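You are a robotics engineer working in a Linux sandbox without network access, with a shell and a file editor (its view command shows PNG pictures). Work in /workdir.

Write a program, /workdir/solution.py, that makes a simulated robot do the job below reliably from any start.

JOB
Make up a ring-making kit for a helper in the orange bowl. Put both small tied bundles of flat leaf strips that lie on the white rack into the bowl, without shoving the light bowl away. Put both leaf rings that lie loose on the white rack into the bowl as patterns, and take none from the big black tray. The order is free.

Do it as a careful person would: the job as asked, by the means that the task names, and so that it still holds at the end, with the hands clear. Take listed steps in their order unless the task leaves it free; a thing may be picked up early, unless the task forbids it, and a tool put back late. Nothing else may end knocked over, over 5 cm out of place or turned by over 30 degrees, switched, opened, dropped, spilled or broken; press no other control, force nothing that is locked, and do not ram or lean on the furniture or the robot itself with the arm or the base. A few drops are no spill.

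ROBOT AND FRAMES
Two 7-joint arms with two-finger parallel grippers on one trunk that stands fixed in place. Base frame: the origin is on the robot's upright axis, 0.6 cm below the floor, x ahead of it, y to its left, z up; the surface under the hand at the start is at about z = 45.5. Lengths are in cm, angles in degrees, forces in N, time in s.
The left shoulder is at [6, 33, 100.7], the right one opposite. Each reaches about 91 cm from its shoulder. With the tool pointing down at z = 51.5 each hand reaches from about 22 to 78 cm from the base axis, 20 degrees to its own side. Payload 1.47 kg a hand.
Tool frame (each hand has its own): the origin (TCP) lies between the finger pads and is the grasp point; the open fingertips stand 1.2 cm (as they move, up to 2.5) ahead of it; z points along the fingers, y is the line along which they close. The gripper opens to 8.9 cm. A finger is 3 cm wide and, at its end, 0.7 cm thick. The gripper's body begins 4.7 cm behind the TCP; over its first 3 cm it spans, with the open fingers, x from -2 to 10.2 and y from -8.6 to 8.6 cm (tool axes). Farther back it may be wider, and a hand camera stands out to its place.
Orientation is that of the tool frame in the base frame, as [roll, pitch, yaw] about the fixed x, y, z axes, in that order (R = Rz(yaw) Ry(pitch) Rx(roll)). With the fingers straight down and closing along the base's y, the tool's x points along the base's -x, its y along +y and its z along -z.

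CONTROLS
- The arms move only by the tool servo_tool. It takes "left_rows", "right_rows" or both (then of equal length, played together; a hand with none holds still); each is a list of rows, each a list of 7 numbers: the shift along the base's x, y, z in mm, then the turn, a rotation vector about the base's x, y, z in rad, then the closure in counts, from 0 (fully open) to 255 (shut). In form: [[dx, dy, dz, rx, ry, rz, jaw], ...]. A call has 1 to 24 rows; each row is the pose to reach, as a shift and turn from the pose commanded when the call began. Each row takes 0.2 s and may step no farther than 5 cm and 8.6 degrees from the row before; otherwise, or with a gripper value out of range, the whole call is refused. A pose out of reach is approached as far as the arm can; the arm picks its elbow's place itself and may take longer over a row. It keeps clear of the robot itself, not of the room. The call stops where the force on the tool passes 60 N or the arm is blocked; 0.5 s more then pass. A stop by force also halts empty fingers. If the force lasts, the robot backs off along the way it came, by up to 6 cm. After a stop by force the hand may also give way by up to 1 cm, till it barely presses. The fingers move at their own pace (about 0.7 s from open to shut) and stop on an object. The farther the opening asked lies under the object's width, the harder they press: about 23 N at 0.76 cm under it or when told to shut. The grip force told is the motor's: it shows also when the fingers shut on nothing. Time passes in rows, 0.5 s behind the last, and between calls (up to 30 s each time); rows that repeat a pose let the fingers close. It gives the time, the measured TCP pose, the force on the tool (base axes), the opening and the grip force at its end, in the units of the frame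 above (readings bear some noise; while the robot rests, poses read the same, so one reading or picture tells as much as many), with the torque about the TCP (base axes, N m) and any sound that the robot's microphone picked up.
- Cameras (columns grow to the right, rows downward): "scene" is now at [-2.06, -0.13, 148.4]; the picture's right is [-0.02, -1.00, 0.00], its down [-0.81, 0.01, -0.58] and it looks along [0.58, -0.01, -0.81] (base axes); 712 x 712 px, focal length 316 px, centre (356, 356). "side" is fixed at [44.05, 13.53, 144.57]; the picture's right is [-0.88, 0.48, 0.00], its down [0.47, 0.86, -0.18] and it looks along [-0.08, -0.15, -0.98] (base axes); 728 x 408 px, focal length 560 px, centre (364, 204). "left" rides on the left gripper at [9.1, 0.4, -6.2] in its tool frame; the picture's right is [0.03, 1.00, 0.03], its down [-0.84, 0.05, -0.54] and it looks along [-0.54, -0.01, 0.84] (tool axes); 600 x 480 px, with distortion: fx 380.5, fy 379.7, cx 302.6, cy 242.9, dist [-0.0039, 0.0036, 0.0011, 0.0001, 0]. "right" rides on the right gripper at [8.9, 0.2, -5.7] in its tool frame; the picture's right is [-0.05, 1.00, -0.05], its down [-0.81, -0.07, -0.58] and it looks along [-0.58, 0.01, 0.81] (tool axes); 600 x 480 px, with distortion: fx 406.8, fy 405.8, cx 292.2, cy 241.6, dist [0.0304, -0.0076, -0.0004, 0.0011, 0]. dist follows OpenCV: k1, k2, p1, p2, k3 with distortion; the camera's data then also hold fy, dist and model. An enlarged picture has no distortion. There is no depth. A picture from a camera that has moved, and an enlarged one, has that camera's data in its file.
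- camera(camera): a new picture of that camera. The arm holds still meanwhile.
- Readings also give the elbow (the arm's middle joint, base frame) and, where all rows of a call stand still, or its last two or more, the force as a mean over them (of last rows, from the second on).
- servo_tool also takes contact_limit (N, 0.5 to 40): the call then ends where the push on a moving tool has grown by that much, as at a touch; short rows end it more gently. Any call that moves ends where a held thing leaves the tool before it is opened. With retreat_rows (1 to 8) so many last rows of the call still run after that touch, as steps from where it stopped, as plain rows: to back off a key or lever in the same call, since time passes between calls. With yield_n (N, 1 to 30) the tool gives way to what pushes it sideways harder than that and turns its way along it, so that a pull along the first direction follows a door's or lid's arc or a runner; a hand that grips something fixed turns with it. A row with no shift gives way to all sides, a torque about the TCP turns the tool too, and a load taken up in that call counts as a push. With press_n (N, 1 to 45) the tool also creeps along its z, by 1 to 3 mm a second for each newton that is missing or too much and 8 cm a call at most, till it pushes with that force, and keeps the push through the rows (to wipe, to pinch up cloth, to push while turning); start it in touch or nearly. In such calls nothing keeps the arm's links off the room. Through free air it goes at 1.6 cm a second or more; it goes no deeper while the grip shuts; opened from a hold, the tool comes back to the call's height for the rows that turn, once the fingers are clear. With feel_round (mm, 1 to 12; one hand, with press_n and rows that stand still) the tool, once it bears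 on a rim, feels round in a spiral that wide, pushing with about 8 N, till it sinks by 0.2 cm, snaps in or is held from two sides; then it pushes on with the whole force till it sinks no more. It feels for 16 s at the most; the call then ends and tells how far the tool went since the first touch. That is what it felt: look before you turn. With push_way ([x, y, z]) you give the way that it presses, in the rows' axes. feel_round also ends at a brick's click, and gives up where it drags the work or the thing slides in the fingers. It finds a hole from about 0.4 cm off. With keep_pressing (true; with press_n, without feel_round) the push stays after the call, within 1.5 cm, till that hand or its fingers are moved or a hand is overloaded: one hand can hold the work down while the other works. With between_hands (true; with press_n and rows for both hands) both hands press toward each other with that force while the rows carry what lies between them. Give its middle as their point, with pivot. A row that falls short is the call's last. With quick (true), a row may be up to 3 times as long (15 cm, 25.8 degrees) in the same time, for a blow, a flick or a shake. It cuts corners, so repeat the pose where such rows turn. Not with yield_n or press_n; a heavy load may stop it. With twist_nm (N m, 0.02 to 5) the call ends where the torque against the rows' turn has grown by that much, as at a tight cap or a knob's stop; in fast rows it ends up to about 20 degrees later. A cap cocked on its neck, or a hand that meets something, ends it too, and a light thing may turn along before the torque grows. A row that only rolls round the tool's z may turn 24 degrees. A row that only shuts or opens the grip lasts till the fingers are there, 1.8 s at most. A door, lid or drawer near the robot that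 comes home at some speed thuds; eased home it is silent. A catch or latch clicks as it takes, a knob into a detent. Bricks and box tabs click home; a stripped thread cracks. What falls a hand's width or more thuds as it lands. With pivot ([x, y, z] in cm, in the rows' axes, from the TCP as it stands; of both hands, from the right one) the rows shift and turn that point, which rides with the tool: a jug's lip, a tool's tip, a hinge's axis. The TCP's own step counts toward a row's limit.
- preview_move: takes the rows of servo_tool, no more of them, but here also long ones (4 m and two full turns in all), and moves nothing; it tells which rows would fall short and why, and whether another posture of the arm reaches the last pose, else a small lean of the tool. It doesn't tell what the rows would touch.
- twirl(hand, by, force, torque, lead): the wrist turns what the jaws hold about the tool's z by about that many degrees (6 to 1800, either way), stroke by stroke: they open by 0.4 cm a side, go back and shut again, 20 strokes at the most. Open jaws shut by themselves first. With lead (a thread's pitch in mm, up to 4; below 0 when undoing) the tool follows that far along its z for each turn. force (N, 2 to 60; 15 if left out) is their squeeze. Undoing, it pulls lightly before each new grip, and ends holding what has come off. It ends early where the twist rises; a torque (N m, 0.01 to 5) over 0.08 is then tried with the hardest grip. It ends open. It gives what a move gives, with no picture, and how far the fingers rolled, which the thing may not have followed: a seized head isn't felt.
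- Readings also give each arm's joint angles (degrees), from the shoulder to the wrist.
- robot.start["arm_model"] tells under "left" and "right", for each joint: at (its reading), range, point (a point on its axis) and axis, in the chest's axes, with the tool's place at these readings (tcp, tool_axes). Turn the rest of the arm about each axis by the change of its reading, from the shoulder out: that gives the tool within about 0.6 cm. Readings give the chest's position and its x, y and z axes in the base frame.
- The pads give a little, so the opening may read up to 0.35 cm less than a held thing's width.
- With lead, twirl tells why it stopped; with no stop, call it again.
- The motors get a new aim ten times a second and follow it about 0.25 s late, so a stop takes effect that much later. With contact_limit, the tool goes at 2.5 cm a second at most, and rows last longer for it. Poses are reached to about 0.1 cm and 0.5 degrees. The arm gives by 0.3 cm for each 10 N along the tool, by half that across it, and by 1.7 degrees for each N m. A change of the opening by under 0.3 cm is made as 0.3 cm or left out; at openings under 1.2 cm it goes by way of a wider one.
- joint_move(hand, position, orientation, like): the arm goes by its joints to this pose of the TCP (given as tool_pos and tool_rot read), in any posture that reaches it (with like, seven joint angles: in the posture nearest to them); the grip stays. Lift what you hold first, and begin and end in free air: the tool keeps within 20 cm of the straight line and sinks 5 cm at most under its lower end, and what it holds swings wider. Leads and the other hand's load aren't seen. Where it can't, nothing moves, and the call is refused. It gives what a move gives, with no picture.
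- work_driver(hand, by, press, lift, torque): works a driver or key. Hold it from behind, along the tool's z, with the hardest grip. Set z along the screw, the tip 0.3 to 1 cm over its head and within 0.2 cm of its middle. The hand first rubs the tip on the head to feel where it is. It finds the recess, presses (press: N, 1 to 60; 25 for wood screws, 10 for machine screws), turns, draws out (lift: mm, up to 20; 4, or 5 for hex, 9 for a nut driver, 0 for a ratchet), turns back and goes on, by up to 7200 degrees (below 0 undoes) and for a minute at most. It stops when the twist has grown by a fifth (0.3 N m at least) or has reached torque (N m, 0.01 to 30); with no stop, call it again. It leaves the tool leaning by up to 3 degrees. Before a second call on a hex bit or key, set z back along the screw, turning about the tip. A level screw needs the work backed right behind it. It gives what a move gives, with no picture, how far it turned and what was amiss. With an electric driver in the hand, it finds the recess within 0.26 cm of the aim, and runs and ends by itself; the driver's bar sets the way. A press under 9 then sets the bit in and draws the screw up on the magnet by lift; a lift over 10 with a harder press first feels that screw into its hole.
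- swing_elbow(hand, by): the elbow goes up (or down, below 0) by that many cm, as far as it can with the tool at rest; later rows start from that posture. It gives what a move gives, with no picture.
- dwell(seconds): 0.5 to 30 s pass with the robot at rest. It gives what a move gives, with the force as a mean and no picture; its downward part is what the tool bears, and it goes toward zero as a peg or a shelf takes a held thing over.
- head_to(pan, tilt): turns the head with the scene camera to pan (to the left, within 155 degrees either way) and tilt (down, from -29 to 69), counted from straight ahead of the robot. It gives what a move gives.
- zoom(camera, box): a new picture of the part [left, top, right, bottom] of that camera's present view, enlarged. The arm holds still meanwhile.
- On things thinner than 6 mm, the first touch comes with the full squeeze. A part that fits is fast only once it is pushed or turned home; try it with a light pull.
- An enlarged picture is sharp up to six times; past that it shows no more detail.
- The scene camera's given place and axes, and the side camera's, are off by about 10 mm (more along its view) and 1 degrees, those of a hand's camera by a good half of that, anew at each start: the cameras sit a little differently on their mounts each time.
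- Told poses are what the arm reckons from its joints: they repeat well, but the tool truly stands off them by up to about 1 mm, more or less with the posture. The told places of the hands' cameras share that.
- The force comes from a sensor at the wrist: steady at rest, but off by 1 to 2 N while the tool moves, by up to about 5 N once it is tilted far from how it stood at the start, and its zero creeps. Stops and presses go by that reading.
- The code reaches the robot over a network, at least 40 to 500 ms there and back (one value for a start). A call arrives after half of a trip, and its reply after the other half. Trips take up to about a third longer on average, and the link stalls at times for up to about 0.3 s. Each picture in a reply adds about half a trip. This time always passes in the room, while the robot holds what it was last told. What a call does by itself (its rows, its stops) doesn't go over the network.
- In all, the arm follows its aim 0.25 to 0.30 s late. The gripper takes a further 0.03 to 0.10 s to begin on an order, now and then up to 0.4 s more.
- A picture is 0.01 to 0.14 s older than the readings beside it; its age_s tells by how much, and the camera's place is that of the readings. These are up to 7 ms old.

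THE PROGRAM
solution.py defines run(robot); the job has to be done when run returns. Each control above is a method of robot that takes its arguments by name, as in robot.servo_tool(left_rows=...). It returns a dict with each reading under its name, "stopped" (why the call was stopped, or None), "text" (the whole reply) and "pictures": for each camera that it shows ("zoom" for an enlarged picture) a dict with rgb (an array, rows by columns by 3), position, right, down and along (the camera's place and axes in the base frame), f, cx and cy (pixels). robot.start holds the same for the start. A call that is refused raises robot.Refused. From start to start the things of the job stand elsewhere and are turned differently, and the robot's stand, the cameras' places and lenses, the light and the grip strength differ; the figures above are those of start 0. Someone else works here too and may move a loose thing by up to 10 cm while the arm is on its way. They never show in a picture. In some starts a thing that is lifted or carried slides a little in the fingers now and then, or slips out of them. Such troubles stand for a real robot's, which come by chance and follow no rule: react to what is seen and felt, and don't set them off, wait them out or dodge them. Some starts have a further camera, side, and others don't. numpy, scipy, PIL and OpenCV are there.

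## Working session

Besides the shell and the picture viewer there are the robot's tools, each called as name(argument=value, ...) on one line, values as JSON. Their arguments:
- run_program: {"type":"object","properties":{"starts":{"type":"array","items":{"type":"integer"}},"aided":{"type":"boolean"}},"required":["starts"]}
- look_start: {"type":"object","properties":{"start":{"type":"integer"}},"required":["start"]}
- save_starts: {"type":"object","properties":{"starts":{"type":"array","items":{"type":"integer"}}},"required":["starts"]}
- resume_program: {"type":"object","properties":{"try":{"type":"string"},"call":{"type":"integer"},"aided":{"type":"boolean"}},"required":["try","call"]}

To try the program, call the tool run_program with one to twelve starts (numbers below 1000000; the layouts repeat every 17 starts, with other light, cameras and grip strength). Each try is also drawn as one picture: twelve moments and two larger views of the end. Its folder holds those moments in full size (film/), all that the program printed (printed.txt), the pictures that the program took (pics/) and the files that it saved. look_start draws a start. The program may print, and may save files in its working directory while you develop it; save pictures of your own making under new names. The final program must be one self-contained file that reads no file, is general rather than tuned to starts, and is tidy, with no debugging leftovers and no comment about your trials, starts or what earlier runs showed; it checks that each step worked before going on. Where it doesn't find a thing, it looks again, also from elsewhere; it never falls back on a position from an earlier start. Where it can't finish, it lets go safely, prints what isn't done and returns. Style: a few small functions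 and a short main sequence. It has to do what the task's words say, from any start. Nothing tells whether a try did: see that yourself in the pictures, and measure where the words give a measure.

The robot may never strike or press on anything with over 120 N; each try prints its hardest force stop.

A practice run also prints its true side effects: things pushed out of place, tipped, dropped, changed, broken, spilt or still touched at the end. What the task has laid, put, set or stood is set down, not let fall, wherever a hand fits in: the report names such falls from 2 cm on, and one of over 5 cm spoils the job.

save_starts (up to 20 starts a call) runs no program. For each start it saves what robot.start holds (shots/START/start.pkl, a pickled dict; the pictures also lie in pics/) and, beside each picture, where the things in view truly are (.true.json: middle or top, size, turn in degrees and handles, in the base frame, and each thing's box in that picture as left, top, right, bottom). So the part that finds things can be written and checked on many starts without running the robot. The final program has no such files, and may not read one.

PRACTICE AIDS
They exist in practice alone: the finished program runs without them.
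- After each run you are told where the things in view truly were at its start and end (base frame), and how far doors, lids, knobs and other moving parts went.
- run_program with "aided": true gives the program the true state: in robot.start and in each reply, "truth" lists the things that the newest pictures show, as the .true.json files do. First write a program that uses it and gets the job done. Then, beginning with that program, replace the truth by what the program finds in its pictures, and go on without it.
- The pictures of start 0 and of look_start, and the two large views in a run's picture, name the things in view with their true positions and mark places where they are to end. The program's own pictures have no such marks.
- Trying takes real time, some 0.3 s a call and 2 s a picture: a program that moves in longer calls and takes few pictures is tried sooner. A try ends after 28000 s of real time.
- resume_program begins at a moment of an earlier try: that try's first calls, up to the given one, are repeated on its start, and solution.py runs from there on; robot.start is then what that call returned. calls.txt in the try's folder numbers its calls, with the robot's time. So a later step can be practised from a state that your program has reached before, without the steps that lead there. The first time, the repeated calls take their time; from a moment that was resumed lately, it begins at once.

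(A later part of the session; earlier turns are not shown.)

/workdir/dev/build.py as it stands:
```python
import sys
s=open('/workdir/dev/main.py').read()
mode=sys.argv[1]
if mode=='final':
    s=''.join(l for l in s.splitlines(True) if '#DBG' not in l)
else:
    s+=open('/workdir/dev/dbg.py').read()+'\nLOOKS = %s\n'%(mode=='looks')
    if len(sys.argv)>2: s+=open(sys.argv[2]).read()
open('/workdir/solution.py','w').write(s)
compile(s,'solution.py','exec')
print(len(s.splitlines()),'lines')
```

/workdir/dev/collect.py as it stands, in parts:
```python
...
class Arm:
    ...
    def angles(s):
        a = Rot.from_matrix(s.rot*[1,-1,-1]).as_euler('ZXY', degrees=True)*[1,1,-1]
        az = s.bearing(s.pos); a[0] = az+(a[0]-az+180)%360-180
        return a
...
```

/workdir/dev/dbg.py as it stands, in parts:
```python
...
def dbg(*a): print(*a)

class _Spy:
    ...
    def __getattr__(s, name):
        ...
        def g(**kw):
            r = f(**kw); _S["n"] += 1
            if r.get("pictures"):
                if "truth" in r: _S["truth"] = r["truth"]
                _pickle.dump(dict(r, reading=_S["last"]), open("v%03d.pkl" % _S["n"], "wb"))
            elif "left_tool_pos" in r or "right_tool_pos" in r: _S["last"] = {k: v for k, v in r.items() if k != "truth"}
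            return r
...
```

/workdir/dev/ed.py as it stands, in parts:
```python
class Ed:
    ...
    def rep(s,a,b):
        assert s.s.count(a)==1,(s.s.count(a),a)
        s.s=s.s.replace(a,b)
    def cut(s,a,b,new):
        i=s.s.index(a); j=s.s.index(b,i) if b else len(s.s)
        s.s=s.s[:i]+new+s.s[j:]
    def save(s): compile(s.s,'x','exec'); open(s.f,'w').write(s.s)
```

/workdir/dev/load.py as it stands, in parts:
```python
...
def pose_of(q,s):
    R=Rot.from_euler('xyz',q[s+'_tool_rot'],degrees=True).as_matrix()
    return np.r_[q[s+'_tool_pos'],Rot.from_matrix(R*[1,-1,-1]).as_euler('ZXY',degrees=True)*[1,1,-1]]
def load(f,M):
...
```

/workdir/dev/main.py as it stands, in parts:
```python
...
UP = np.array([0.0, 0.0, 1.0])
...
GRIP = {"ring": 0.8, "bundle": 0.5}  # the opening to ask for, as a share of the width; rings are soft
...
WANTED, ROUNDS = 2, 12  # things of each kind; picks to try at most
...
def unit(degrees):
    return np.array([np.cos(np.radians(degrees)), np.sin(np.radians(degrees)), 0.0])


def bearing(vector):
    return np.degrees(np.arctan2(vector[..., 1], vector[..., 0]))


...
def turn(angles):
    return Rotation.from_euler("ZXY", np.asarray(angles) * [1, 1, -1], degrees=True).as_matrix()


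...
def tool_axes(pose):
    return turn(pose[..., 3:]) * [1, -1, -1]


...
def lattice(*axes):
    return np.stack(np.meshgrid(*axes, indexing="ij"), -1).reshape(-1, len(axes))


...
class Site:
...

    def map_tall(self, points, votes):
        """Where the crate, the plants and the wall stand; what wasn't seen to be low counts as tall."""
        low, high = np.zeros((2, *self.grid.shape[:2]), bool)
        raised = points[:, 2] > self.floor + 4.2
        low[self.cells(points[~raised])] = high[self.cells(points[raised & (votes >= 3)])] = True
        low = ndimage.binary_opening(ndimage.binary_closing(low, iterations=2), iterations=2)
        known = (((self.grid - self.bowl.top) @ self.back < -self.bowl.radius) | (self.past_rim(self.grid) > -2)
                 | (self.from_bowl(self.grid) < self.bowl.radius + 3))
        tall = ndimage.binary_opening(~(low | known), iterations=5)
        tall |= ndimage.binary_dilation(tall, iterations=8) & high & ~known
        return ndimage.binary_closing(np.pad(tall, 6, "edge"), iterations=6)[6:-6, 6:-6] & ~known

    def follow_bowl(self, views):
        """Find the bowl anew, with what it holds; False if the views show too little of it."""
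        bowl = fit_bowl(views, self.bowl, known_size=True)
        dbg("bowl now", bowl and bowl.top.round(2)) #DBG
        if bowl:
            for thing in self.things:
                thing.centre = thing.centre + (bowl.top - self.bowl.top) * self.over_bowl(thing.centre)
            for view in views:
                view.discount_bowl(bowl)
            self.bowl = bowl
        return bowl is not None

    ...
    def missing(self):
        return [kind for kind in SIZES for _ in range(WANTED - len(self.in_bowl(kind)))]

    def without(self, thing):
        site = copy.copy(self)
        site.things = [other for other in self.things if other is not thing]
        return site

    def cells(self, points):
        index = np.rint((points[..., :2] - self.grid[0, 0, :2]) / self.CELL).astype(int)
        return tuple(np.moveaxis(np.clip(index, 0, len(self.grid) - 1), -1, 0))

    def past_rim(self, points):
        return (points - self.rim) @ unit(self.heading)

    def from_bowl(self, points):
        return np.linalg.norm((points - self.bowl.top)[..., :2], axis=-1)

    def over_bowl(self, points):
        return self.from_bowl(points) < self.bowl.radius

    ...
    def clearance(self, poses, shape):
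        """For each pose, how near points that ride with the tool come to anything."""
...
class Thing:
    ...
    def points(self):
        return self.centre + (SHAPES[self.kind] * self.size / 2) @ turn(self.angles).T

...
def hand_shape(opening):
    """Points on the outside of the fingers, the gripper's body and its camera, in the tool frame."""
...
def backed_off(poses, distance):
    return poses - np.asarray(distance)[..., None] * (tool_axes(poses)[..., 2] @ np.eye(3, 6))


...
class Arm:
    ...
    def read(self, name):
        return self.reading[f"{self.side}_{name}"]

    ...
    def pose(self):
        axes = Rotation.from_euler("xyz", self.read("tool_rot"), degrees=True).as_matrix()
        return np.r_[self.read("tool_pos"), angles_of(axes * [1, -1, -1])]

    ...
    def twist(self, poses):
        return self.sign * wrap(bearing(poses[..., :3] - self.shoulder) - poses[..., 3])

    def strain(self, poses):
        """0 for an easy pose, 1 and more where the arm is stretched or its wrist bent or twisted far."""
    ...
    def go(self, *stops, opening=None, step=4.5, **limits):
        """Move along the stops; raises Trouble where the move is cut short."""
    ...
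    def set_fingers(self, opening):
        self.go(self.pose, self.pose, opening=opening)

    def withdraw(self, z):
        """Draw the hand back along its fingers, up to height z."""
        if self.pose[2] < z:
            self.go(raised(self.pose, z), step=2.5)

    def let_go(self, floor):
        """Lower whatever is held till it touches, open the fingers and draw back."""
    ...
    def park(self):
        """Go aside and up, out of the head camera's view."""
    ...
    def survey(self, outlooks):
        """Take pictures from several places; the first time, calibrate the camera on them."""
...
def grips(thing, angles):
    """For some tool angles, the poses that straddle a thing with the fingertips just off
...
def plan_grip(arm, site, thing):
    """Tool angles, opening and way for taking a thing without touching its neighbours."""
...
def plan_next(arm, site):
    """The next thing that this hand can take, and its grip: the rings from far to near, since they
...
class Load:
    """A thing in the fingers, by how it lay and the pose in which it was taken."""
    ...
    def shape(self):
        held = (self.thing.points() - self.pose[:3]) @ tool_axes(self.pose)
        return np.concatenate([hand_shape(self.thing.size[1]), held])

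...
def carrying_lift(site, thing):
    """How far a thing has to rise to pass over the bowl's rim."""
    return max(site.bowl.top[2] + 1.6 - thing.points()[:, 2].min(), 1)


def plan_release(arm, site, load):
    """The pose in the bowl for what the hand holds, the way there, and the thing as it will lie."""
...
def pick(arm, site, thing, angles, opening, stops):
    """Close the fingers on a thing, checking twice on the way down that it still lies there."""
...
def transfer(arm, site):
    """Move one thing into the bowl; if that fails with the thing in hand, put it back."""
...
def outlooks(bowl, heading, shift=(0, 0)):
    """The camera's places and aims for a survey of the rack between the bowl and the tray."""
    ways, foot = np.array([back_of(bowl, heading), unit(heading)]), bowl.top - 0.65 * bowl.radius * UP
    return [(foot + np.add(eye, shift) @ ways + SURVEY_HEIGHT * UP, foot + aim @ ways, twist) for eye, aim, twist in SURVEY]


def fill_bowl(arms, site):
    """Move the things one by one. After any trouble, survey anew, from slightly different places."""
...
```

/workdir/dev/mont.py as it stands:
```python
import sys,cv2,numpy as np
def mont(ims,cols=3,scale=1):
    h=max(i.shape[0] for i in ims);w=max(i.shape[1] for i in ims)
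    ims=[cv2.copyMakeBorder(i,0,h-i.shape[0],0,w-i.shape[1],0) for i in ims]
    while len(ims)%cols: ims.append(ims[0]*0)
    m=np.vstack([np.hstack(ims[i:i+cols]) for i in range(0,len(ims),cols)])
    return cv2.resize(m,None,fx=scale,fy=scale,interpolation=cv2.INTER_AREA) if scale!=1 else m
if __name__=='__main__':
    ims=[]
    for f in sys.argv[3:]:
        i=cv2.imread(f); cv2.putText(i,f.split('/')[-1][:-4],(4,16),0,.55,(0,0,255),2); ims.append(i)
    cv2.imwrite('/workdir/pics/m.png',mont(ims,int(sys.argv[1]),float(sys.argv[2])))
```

```bash
cd /workdir/dev && cat > tallmaps.py <<'E'
import main as M; from main import *; import pickle,glob,sys
from mont import mont
ims=[]
for f in sorted(glob.glob('/workdir/cache/*.pkl')):
    if '011_' in f or '012_' in f: continue
    s,p,v=pickle.load(open(f,'rb'))
    tall=s.map_tall(p,v)
    cnt=np.zeros(s.grid.shape[:2]); q=p[(v>=3)&(p[:,2]>s.floor+4.2)]; np.add.at(cnt,s.cells(q),1)
    cnt2=np.zeros(s.grid.shape[:2]); q=p[(p[:,2]>s.floor+4.2)]; np.add.at(cnt2,s.cells(q),1)
    im=np.full((*tall.shape,3),255,np.uint8); im[tall]=(190,190,255)
    im[cnt2>0]=(255,200,120); im[cnt>0]=(0,160,0); im[(cnt>0)&~tall]=(0,0,0); im[(cnt2>0)&(cnt==0)&tall]=(120,200,120)
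    g=s.bowl.top+np.arange(50,-14,-.16)[:,None,None]*s.back+np.arange(-24,40,.16)[None,:,None]*unit(s.heading)
    im=im[s.cells(g)].copy(); cv2.putText(im,f.split('/')[-1][:-4],(5,15),0,.5,(0,0,0)); im[-1]=im[:,-1]=0
    ims.append(im)
cv2.imwrite('/workdir/pics/m.png',mont(ims[-16:],4,1))
E
python3 tallmaps.py
```

```text
(no output)
```

View /workdir/pics/m.png

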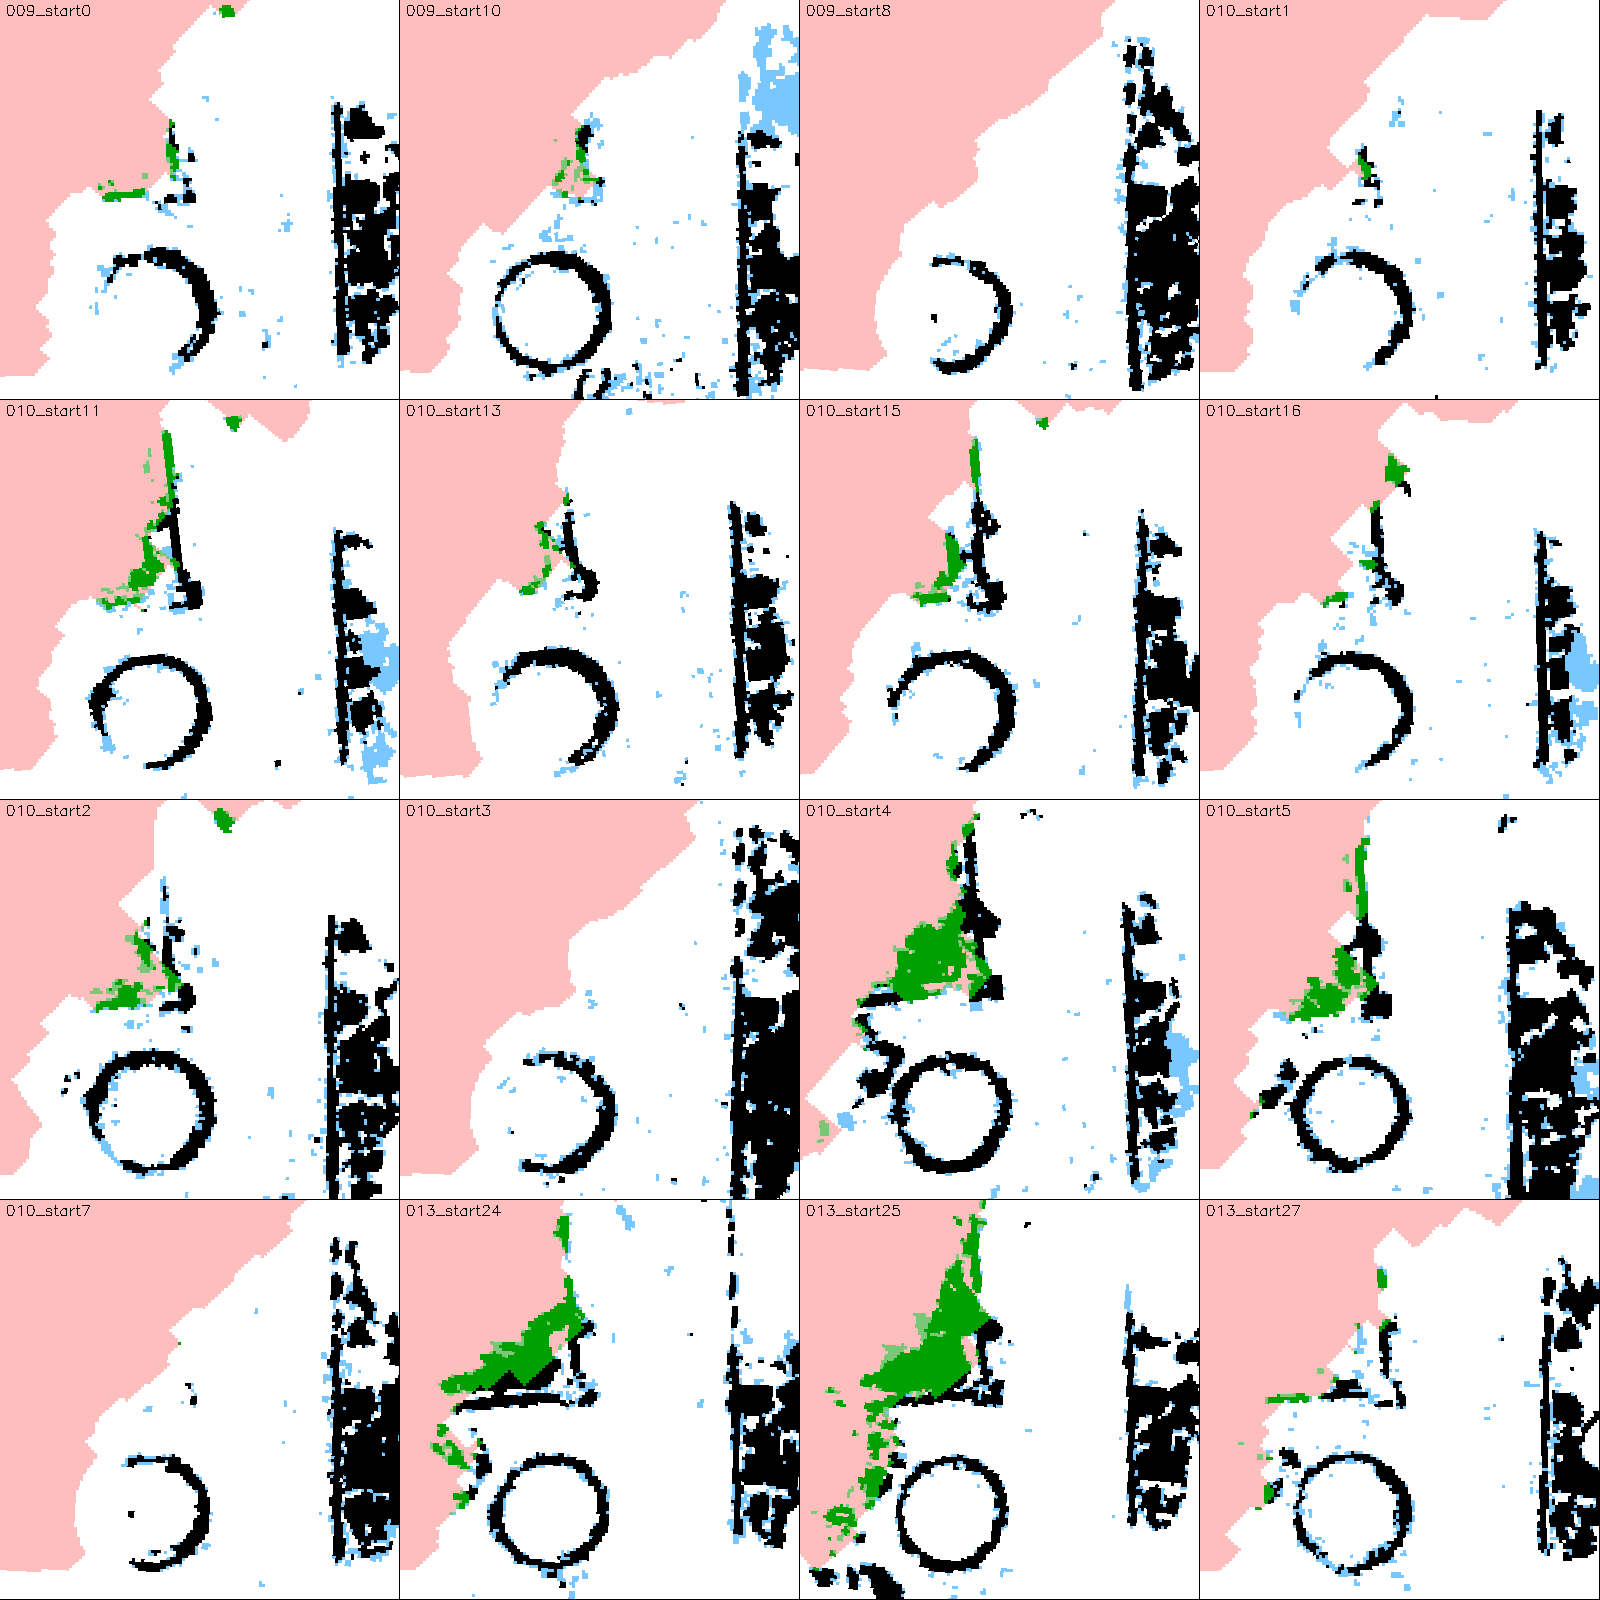

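```bash
cd /workdir/dev && python3 - <<'E'
from ed import Ed
e=Ed()
e.cut('    def map_tall(self, points, votes):','    def follow_bowl(','''    def map_tall(self, points, votes):
        """Where the crate, the plants and the wall stand; what wasn't seen to be low counts as tall."""
        low, high = np.zeros((2, *self.grid.shape[:2]), bool)
        at_bowl = self.from_bowl(points) < self.bowl.radius + 2
        raised = points[:, 2] > np.where(at_bowl, self.bowl.top[2] + 1.5, self.floor + 4.2)
        low[self.cells(points[~raised & (votes >= 3)])] = high[self.cells(points[raised])] = True
        known = (((self.grid - self.bowl.top) @ self.back < -self.bowl.radius) | (self.past_rim(self.grid) > -2)
                 | self.over_bowl(self.grid))
        patches, count = ndimage.label(ndimage.binary_dilation(high) & ~known)
        support = np.bincount(patches[self.cells(points[raised & (votes >= 3)])], minlength=count + 1)
        dbg("support", np.sort(support[1:])[::-1][:14]) #DBG
        unseen = ~(ndimage.binary_closing(low, iterations=2) | known | (self.past_rim(self.grid) > -12))
        tall = ndimage.binary_opening(unseen, iterations=5) | (support[patches] >= 25) & (patches > 0)
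        return ndimage.binary_closing(np.pad(tall, 6, "edge"), iterations=6)[6:-6, 6:-6] & ~known

''')
e.save()
E
cat ed.py; sed -i 's/^ims=\[\]/ims=[]; M.dbg=print/' tallmaps.py; python3 tallmaps.py; grep -n "def follow_bowl" -B3 -A3 main.py
```

```text
class Ed:
    def __init__(s,f='/workdir/dev/main.py'): s.f=f; s.s=open(f).read()
    def rep(s,a,b):
        assert s.s.count(a)==1,(s.s.count(a),a)
        s.s=s.s.replace(a,b)
    def cut(s,a,b,new):
        i=s.s.index(a); j=s.s.index(b,i) if b else len(s.s)
        s.s=s.s[:i]+new+s.s[j:]
    def save(s): compile(s.s,'x','exec'); open(s.f,'w').write(s.s)
support [2805  204   30    0    0    0    0    0    0    0    0    0    0    0]
support [1498   46    9    8    5    1    0    0    0    0    0    0    0    0]
support [5 0 0 0 0 0 0 0 0 0 0 0 0]
support [1951    1    0    0    0    0    0    0    0    0    0    0    0    0]
support [10613   274    50     2     0     0     0     0     0     0     0     0]
support [7458    4    0    0    0    0    0    0    0    0    0    0    0    0]
support [11939   132     7     0     0     0     0     0     0     0     0     0
     0     0]
support [3641 1008  368    0    0    0    0    0    0    0    0    0    0    0]
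support [8252  383   59   18   10    3    0    0    0    0    0    0    0    0]
support [4 0 0 0 0 0 0 0 0 0 0 0 0 0]
support [28795    71    14     0     0     0     0     0     0     0     0     0
     0     0]
support [14035  1272     0     0     0     0     0     0     0     0     0     0]
support [36  1  0  0  0  0  0  0]
support [17594  2839  1293   308    43     4     0     0     0     0     0     0
     0     0]
support [30391  1847   120    24    23    13     7     5     5     0     0     0
     0     0]
support [2957  875  185    4    4    3    0    0    0    0    0    0    0    0]
382-        tall = ndimage.binary_opening(unseen, iterations=5) | (support[patches] >= 25) & (patches > 0)
383-        return ndimage.binary_closing(np.pad(tall, 6, "edge"), iterations=6)[6:-6, 6:-6] & ~known
384-
385:    def follow_bowl(self, views):
386-        """Find the bowl anew, with what it holds; False if the views show too little of it."""
387-        bowl = fit_bowl(views, self.bowl, known_size=True)
388-        dbg("bowl now", bowl and bowl.top.round(2)) #DBG
```

View /workdir/pics/m.png

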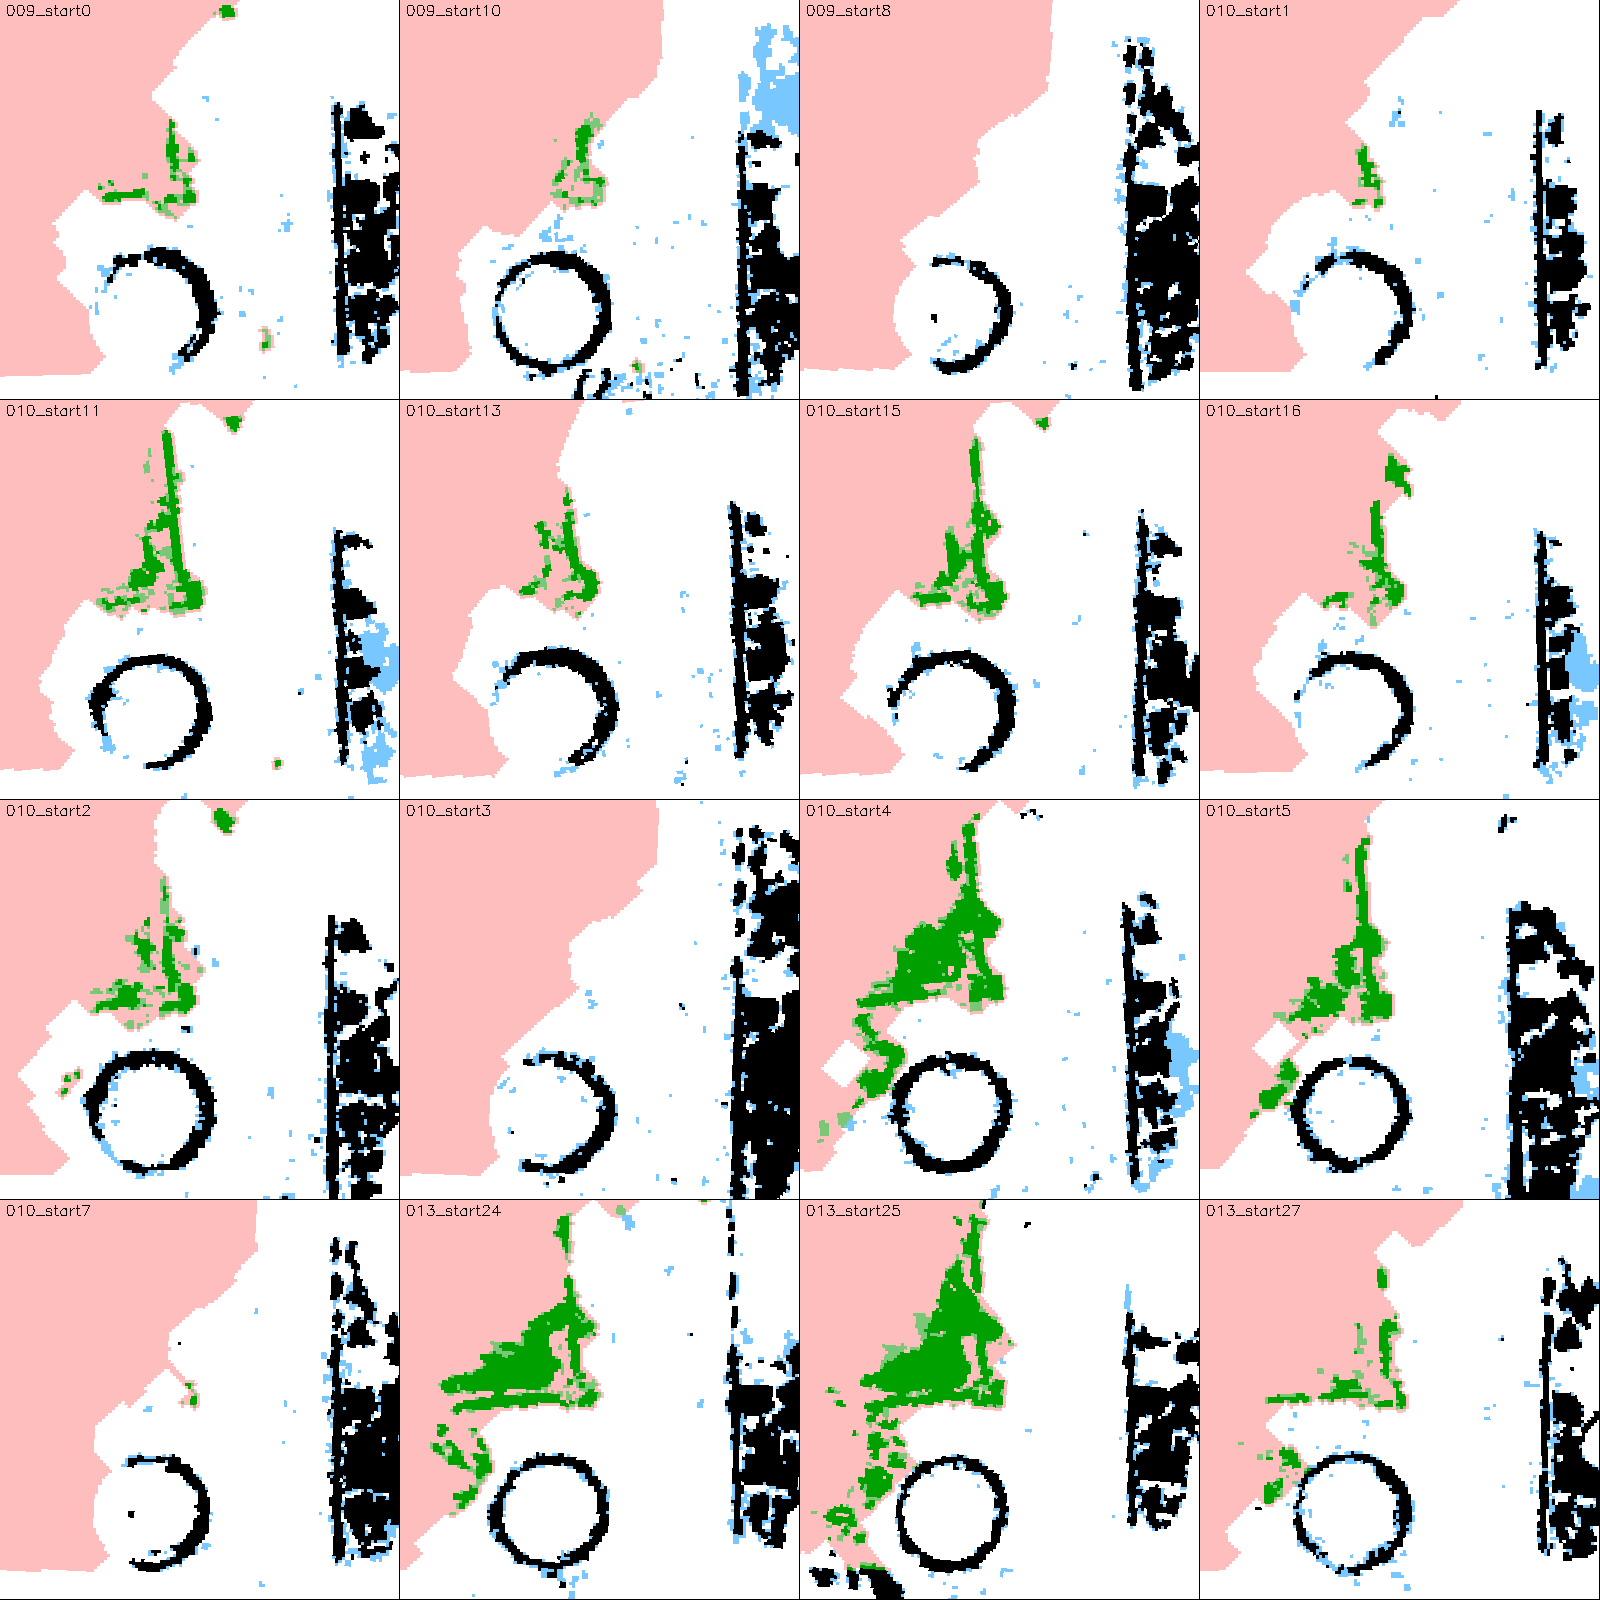

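```bash
cd /workdir/dev && python3 - <<'E'
from ed import Ed
e=Ed()
e.rep('(support[patches] >= 25)','(support[patches] >= 110)')
e.rep('''((12, 7), (12, 4), 100),
          ((22, 10)''','''((12, 7), (12, 4), 100), ((17, -2), (17, 1), 75),
          ((22, 10)''')
e.save()
E
cat > /tmp/c.py <<'E'
import sys; sys.path.insert(0,'/workdir/dev')
import main as M; from main import *; import pickle,glob
np.set_printoptions(suppress=True,linewidth=200,precision=2)
M.dbg=lambda *a:0
for f in sorted(glob.glob('/workdir/cache/*.pkl')):
    s,p,v=pickle.load(open(f,'rb'))
    s.room=s.CELL*ndimage.distance_transform_edt(~s.map_tall(p,v))
    o=f.split('/')[-1][:-4]+' r %.1f h %.1f'%(s.bowl.radius,s.bowl.top[2]-s.floor)
    for t in s.things: o+=' | %s bowl %.1f tray %.1f'%(t.kind[0],s.from_bowl(t.centre)-s.bowl.radius,-s.past_rim(t.centre))
    print(o)
t=min((t for t in s.things if t.kind=='bundle'),key=lambda t:s.from_bowl(t.centre))
s2=s.without(t)
for off in (0,-2,2):
  t2=replace(t,centre=t.centre+off*unit(t.angles[0]))
  for pitch in (-18,0,18):
    ang=np.array([[255,r,pitch] for r in (0,-4,-8,-12,-16,-20)],float)
    P,O=grips(t2,ang)
    print(off,pitch,[round(float(s2.clearance(backed_off(p,[0,2,4,6.5]),hand_shape(o)).min()),2) for p,o in zip(P,O)],O,P[:,2]-s.floor)
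E
python3 /tmp/c.py
```

```text
009_start0 r 10.0 h 6.3 | r bowl 28.0 tray 7.8 | r bowl 16.6 tray 7.4 | b bowl 15.0 tray 4.5 | b bowl 5.7 tray 13.8
009_start10 r 9.4 h 6.0 | r bowl 17.8 tray 8.2 | r bowl 28.4 tray 6.9 | b bowl 12.6 tray 8.0 | b bowl 3.7 tray 16.8
009_start8 r 9.1 h 5.7 | r bowl 18.2 tray 5.6 | r bowl 27.1 tray 7.0 | b bowl 12.4 tray 6.7 | b bowl 5.1 tray 14.1
010_start1 r 9.5 h 6.0 | r bowl 27.8 tray 7.7 | r bowl 17.7 tray 7.7 | b bowl 12.5 tray 7.4 | b bowl 6.2 tray 15.0
010_start11 r 9.1 h 5.7 | r bowl 27.9 tray 7.5 | r bowl 20.2 tray 5.6 | b bowl 15.6 tray 4.8 | b bowl 8.0 tray 14.2
010_start13 r 10.1 h 6.5 | r bowl 28.3 tray 7.6 | r bowl 17.7 tray 8.1 | b bowl 13.0 tray 6.2 | b bowl 4.3 tray 16.0
010_start15 r 9.8 h 6.2 | r bowl 16.1 tray 8.2 | r bowl 27.3 tray 6.6 | b bowl 11.9 tray 7.9 | b bowl 4.0 tray 16.0
010_start16 r 9.4 h 5.8 | r bowl 28.3 tray 7.4 | r bowl 21.4 tray 3.9 | b bowl 14.2 tray 6.2 | b bowl 12.4 tray 11.9
010_start2 r 9.8 h 6.2 | r bowl 26.0 tray 7.4 | r bowl 17.5 tray 5.3 | b bowl 13.3 tray 5.0 | b bowl 8.6 tray 13.7
010_start3 r 9.9 h 6.3 | r bowl 26.2 tray 7.1 | r bowl 16.0 tray 9.3 | b bowl 13.7 tray 5.7 | b bowl 5.6 tray 13.8
010_start4 r 9.2 h 5.8 | r bowl 27.5 tray 7.0 | r bowl 16.4 tray 8.7 | b bowl 10.8 tray 8.3 | b bowl 4.5 tray 14.4
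010_start5 r 8.8 h 5.6 | r bowl 24.0 tray 6.9 | r bowl 13.6 tray 6.8 | b bowl 12.9 tray 3.7 | b bowl 4.7 tray 11.9
010_start7 r 9.2 h 5.9 | r bowl 27.8 tray 7.1 | r bowl 19.9 tray 5.8 | b bowl 14.3 tray 5.5 | b bowl 7.3 tray 12.5
011_start0 r 10.0 h 6.3 | b bowl 15.0 tray 4.7 | b bowl 5.7 tray 14.1 | r bowl 28.0 tray 7.2 | r bowl 16.5 tray 7.2
012_start0 r 10.0 h 6.3 | b bowl 14.9 tray 4.0 | b bowl 5.6 tray 13.4 | r bowl 27.9 tray 7.6 | r bowl 16.5 tray 7.1
013_start24 r 9.2 h 5.9 | r bowl 19.9 tray 5.7 | r bowl 27.8 tray 7.2 | b bowl 14.2 tray 5.3 | b bowl 7.3 tray 12.2
013_start25 r 9.0 h 5.7 | r bowl 27.1 tray 6.9 | r bowl 18.1 tray 5.5 | b bowl 12.4 tray 6.6 | b bowl 5.1 tray 14.0
013_start27 r 9.4 h 6.1 | r bowl 28.4 tray 6.8 | r bowl 17.8 tray 8.3 | b bowl 12.6 tray 8.3 | b bowl 3.7 tray 17.1
0 -18 [-0.31, -0.22, -0.14, 0.01, 0.22, 0.47] [4.69 4.86 5.01 5.13 5.24 5.34] [3.25 3.46 3.67 3.87 4.06 4.23]
0 0 [-0.17, -0.13, -0.03, 0.13, 0.35, 0.52] [4.69 4.86 5.01 5.13 5.24 5.34] [2.9  3.11 3.32 3.53 3.72 3.91]
0 18 [-0.04, 0.08, 0.25, 0.48, 0.68, 0.9] [4.69 4.86 5.01 5.13 5.24 5.34] [3.25 3.46 3.67 3.87 4.06 4.23]
-2 -18 [-0.32, -0.24, -0.14, 0.02, 0.24, 0.4] [4.69 4.86 5.01 5.13 5.24 5.34] [3.25 3.46 3.67 3.87 4.06 4.23]
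-2 0 [-0.31, -0.27, -0.17, -0.01, 0.22, 0.38] [4.69 4.86 5.01 5.13 5.24 5.34] [2.9  3.11 3.32 3.53 3.72 3.91]
-2 18 [-0.33, -0.22, -0.06, 0.17, 0.45, 0.64] [4.69 4.86 5.01 5.13 5.24 5.34] [3.25 3.46 3.67 3.87 4.06 4.23]
2 -18 [-0.06, 0.16, 0.28, 0.41, 0.59, 0.84] [4.69 4.86 5.01 5.13 5.24 5.34] [3.25 3.46 3.67 3.87 4.06 4.23]
2 0 [-0.24, 0.31, 0.52, 0.67, 0.88, 1.04] [4.69 4.86 5.01 5.13 5.24 5.34] [2.9  3.11 3.32 3.53 3.72 3.91]
2 18 [0.41, 0.76, 0.94, 1.1, 1.26, 1.48] [4.69 4.86 5.01 5.13 5.24 5.34] [3.25 3.46 3.67 3.87 4.06 4.23]
```

```bash
cd /workdir/dev && python3 - <<'E'
from ed import Ed
e=Ed()
e.cut('def grips(thing, angles):','    axes = tool_axes(poses)\n    openings','''def grips(thing, holds):
    """For some holds (tool angles and a shift along the thing), the poses that straddle it
    with the fingertips just off what it rests on, and the openings for them."""
    poses = np.c_[thing.centre + holds[:, 3:] * turn(thing.angles)[:, 0], holds[:, :3]]
''')
e.cut('def plan_grip(arm, site, thing):','    for i in np.flatnonzero','''def plan_grip(arm, site, thing):
    """The hold, opening and way for taking a thing without touching its neighbours."""
    spins = (0, 180) if thing.kind == "bundle" else (90, 270) if thing.angles[1] else np.arange(0, 360, 15)
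    shifts = np.linspace(-4, 4, 7) if thing.kind == "bundle" else [0]
    holds = lattice(thing.angles[0] + spins, np.arange(-21, 22, 3), np.arange(-36, 43, 6), shifts)
    poses, openings = grips(thing, holds)
    costs = abs(holds[:, 1] / 9.5) ** 3 + (holds[:, 2] / 22) ** 2 + (holds[:, 3] / 3.5) ** 2
''')
e.rep('return angles[best], openings[best], stops','return holds[best], openings[best], stops')
e.rep('"opening", openings[best].round(2))','"opening", openings[best].round(2), "shift", holds[best, 3].round(1))')
e.rep('def pick(arm, site, thing, angles, opening, stops):','def pick(arm, site, thing, hold, opening, stops):')
e.rep('grips(seen, angles[None])','grips(seen, hold[None])')
e.rep('''    arm.set_fingers(seen.size[1] * GRIP[thing.kind])
''','''    with contextlib.suppress(Trouble):
        arm.set_fingers(seen.size[1] * GRIP[thing.kind])
''')
e.cut('    def let_go(self, floor):','    def park(self)','''    def let_go(self, floor):
        """Lower whatever is held till it touches, open the fingers and draw back."""
        if self.holds():
            with contextlib.suppress(Trouble):
                self.go(np.r_[self.pose[:2], floor + 3, self.pose[3:]], contact_limit=3)
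            self.set_fingers(self.read("opening") + 1.2)
        self.withdraw(floor + 24)

''')
e.rep('arms[0].withdraw(site.floor + 24)','arms[0].let_go(site.floor)')
e.rep('''        if site:
            arms[0].let_go(site.floor)
''','''        with contextlib.suppress(Trouble, robot.Refused):
            if site:
                arms[0].let_go(site.floor)
''')
e.rep('site.bowl.top + 25 * UP','site.bowl.top + 27 * UP')
e.cut('def fill_bowl(arms, site):','        except Trouble as trouble:\n            print("Looking','''def fill_bowl(arms, site):
    """Move the things one by one. After any trouble, survey anew, from slightly different places."""
    bowl, setbacks = site.bowl, []
    while site.missing():
        try:
            transfer(arms[0], site)
''')
e.rep('''            print("Looking again:", trouble)
''','''            setbacks.append(site.missing())
            if setbacks.count(setbacks[-1]) > PATIENCE:
                raise
            print("Looking again:", trouble)
''')
e.rep('unit(137 * attempt)','unit(137 * len(setbacks))')
e.rep('WANTED, ROUNDS = 2, 12  # things of each kind; picks to try at most','WANTED, PATIENCE = 2, 4  # things of each kind; further tries for one of them')
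e.save()
E
cat > fake.py <<'E'
"""Dry run of the planners on cached sites."""
import main as M; from main import *; import time,sys,pickle,glob
from multiprocessing import Pool
cv2.setNumThreads(1); np.set_printoptions(suppress=True,linewidth=200)
class R:
    start={}
    def preview_move(s,**k): return {'text':'ok'}
def put(arm,p,op=8.8): arm.reading={arm.side+'_tool_pos':p[:3],arm.side+'_tool_rot':Rotation.from_matrix(tool_axes(p)).as_euler('xyz',degrees=True),arm.side+'_opening':op}
def one(f):
    M.dbg=lambda *a:0
    s,p,v=pickle.load(open(f,'rb')); s.room=s.CELL*ndimage.distance_transform_edt(~s.map_tall(p,v))
    arms=[Arm(R(),'left'),Arm(R(),'right')]; survey=outlooks(s.bowl,s.heading)
    arms.sort(key=lambda arm: max(np.linalg.norm(aim - arm.shoulder) for _, aim, _ in survey[-2:])); arm=arms[0]
    out=[f'== {f.split("/")[-1][:-4]} {arm.side}']
    for k in range(4):
        put(arm,np.r_[s.bowl.top+20*UP,bearing(s.bowl.top-arm.shoulder)-100*arm.sign,0,20]); t=time.time()
        try:
            th,hold,op,stops=plan_next(arm,s); s.things.remove(th); ld=Load(th,grips(th,hold[None])[0][0])
            c=s.clearance(backed_off(ld.pose,[0,2,4,6.5]),hand_shape(op)).min()
            put(arm,raised(ld.pose,ld.pose[2]+carrying_lift(s,th)),th.size[1]); pose,stops,slot=plan_release(arm,s,ld)
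            c2=s.clearance(pose[None],hand_shape(th.size[1]+.7))[0]; s.things.append(slot)
            out.append(f' {th.kind[0]} {hold[1:].round(1)} c {c:.1f} s {arm.strain(ld.pose):.1f} -> {pose[4:].round()} c {c2:.1f} tw {arm.twist(pose):.0f} dz {slot.centre[2]-s.bowl.top[2]:.1f} z {stops[1][2]-s.floor:.0f} {time.time()-t:.0f}s')
        except Trouble as x: out.append(str(x))
    print('\n'.join(out),flush=True)
with Pool(2) as p: p.map(one,[f for f in sorted(glob.glob('/workdir/cache/*.pkl')) if f.split('start')[1][:-4] in sys.argv[1:]],1)
E
python3 fake.py 1 2 4 5 11 13 15 16 24 25 27
```

```text
== 010_start11 right
 r [-3. 12.  0.] c 1.5 s 0.1 -> [-3. 12.] c 1.4 tw 25 dz -3.2 z 11 3s
 r [0. 0. 0.] c 1.7 s 0.0 -> [0. 0.] c 0.8 tw -16 dz -3.2 z 11 3s
 b [0. 0. 0.] c 2.6 s 0.0 -> [ 0. 14.] c 1.3 tw 105 dz -0.2 z 11 3s
 b [12.   6.  -1.3] c 0.7 s 0.1 -> [ 0. 21.] c 1.1 tw 89 dz -0.2 z 12 3s
== 010_start1 right
 r [-3. 12.  0.] c 1.5 s 0.0 -> [-3. 12.] c 1.3 tw 109 dz -3.3 z 11 3s
 r [0. 0. 0.] c 1.5 s 0.0 -> [0. 0.] c 0.9 tw -4 dz -3.3 z 11 3s
 b [-3.  6.  0.] c 1.5 s 0.2 -> [-3. 20.] c 1.5 tw 130 dz -0.2 z 12 3s
 b [6. 0. 0.] c 1.6 s 0.1 -> [ 6. 14.] c 1.4 tw 132 dz 2.3 z 12 3s
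== 010_start15 right
 r [-3.  6.  0.] c 1.8 s 0.1 -> [-3.  6.] c 1.2 tw 124 dz -3.5 z 11 3s
 r [0. 0. 0.] c 2.3 s 0.0 -> [0. 0.] c 1.0 tw -27 dz -3.5 z 11 3s
 b [-3. -6. -4.] c 1.2 s 0.3 -> [-3.  8.] c 1.3 tw 99 dz -0.2 z 13 3s
 b [6. 0. 0.] c 1.6 s 0.1 -> [ 0. 14.] c 0.9 tw 109 dz -0.1 z 12 3s
== 010_start13 right
 r [0. 0. 0.] c 1.8 s 0.0 -> [0. 0.] c 1.1 tw -33 dz -3.6 z 11 3s
 r [0. 0. 0.] c 1.9 s 0.0 -> [0. 0.] c 1.1 tw -7 dz -3.6 z 11 3s
 b [-6.  12.   2.7] c 1.2 s 0.2 -> [-6. 26.] c 1.6 tw 107 dz -0.3 z 12 3s
 b [9. 6. 0.] c 1.3 s 0.3 -> [ 9. -8.] c 1.1 tw -84 dz 0.6 z 13 3s
== 010_start2 right
 r [-6. 18.  0.] c 1.3 s 0.4 -> [-6. 18.] c 1.7 tw 62 dz -3.5 z 12 3s
 r [0. 0. 0.] c 1.8 s 0.0 -> [0. 0.] c 1.0 tw -21 dz -3.5 z 11 3s
 b [0. 0. 0.] c 2.3 s 0.2 -> [ 0. 14.] c 1.3 tw 131 dz -0.3 z 12 3s
 b [-12.  -12.    1.3] c 1.1 s 0.2 -> [-12.   2.] c 1.2 tw 108 dz 0.1 z 13 3s
== 010_start16 right
 r [-3.  6.  0.] c 1.9 s 0.1 -> [-3.  6.] c 1.2 tw 128 dz -3.2 z 11 3s
 r [ 0. -6.  0.] c 1.3 s 0.0 -> [0. 0.] c 1.3 tw 6 dz -3.2 z 11 3s
 b [0. 0. 0.] c 3.8 s 0.2 -> [  0. -14.] c 1.4 tw -33 dz -0.2 z 13 3s
 b [9. 0. 0.] c 1.1 s 0.1 -> [ 9. 15.] c 0.9 tw -63 dz 0.2 z 14 3s
== 010_start5 right
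 r [-3. 12.  0.] c 1.3 s 1.0 -> [-3. 12.] c 1.5 tw 41 dz -3.1 z 11 3s
 r [0. 0. 0.] c 1.7 s 0.0 -> [0. 0.] c 0.9 tw -12 dz -3.1 z 10 3s
 b [-6.   6.  -1.3] c 1.1 s 0.1 -> [-6. 20.] c 2.0 tw 121 dz -0.2 z 11 3s
 b [ 15.  -12.    1.3] c 0.8 s 0.1 -> [0. 2.] c 1.2 tw 120 dz 0.1 z 13 3s
== 010_start4 right
 r [-6. 18.  0.] c 1.4 s 0.7 -> [-6. 18.] c 1.6 tw 67 dz -3.2 z 11 3s
 r [0. 0. 0.] c 2.5 s 0.0 -> [0. 0.] c 0.9 tw -17 dz -3.2 z 11 3s
 b [-6.   6.  -1.3] c 1.0 s 0.1 -> [-6. 20.] c 1.9 tw 105 dz -0.2 z 12 3s
 b [3. 0. 0.] c 1.7 s 0.2 -> [  3. -14.] c 1.1 tw 119 dz 0.7 z 13 3s
== 013_start25 left
 r [ 6. 24.  0.] c 1.5 s 2.5 -> [ 0. 10.] c 2.2 tw 77 dz -3.2 z 11 3s
 r [3. 6. 0.] c 1.3 s 0.1 -> [0. 0.] c 1.2 tw 20 dz -3.2 z 11 3s
 b [-6.  6.  0.] c 1.1 s 0.1 -> [-6. 20.] c 1.3 tw 95 dz -0.2 z 12 3s
 b [6. 0. 0.] c 1.3 s 0.1 -> [ 6. 14.] c 1.2 tw 103 dz -0.2 z 13 3s
== 013_start24 left
 r [ 3. 18.  0.] c 1.6 s 0.6 -> [ 3. 18.] c 1.6 tw 84 dz -3.3 z 11 3s
 r [ 0. 12.  0.] c 1.4 s 0.0 -> [0. 0.] c 1.4 tw 19 dz -3.3 z 11 3s
 b [0. 0. 0.] c 1.7 s 0.0 -> [ 0. 14.] c 1.3 tw 93 dz -0.3 z 11 3s
 b [9.  6.  1.3] c 1.4 s 0.0 -> [ 9. 20.] c 1.1 tw 105 dz -0.3 z 14 3s
== 013_start27 left
 r [ 3. 12.  0.] c 1.8 s 0.2 -> [0. 0.] c 1.6 tw 9 dz -3.4 z 11 3s
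 r [3. 0. 0.] c 1.8 s 0.0 -> [3. 0.] c 1.2 tw 159 dz -3.4 z 11 3s
 b [-3. 12.  4.] c 1.5 s 0.0 -> [-3. 26.] c 1.3 tw 100 dz -0.3 z 11 2s
 b [3. 0. 0.] c 1.5 s 0.0 -> [ 0. 14.] c 0.8 tw 81 dz 0.0 z 12 2s
```

```bash
cd /workdir && python3 dev/build.py looks && df -h . | tail -1 && du -sh runs
```

```text
1070 lines
/dev/vda        252G  2.7G   79G   4% /
871M	runs
```

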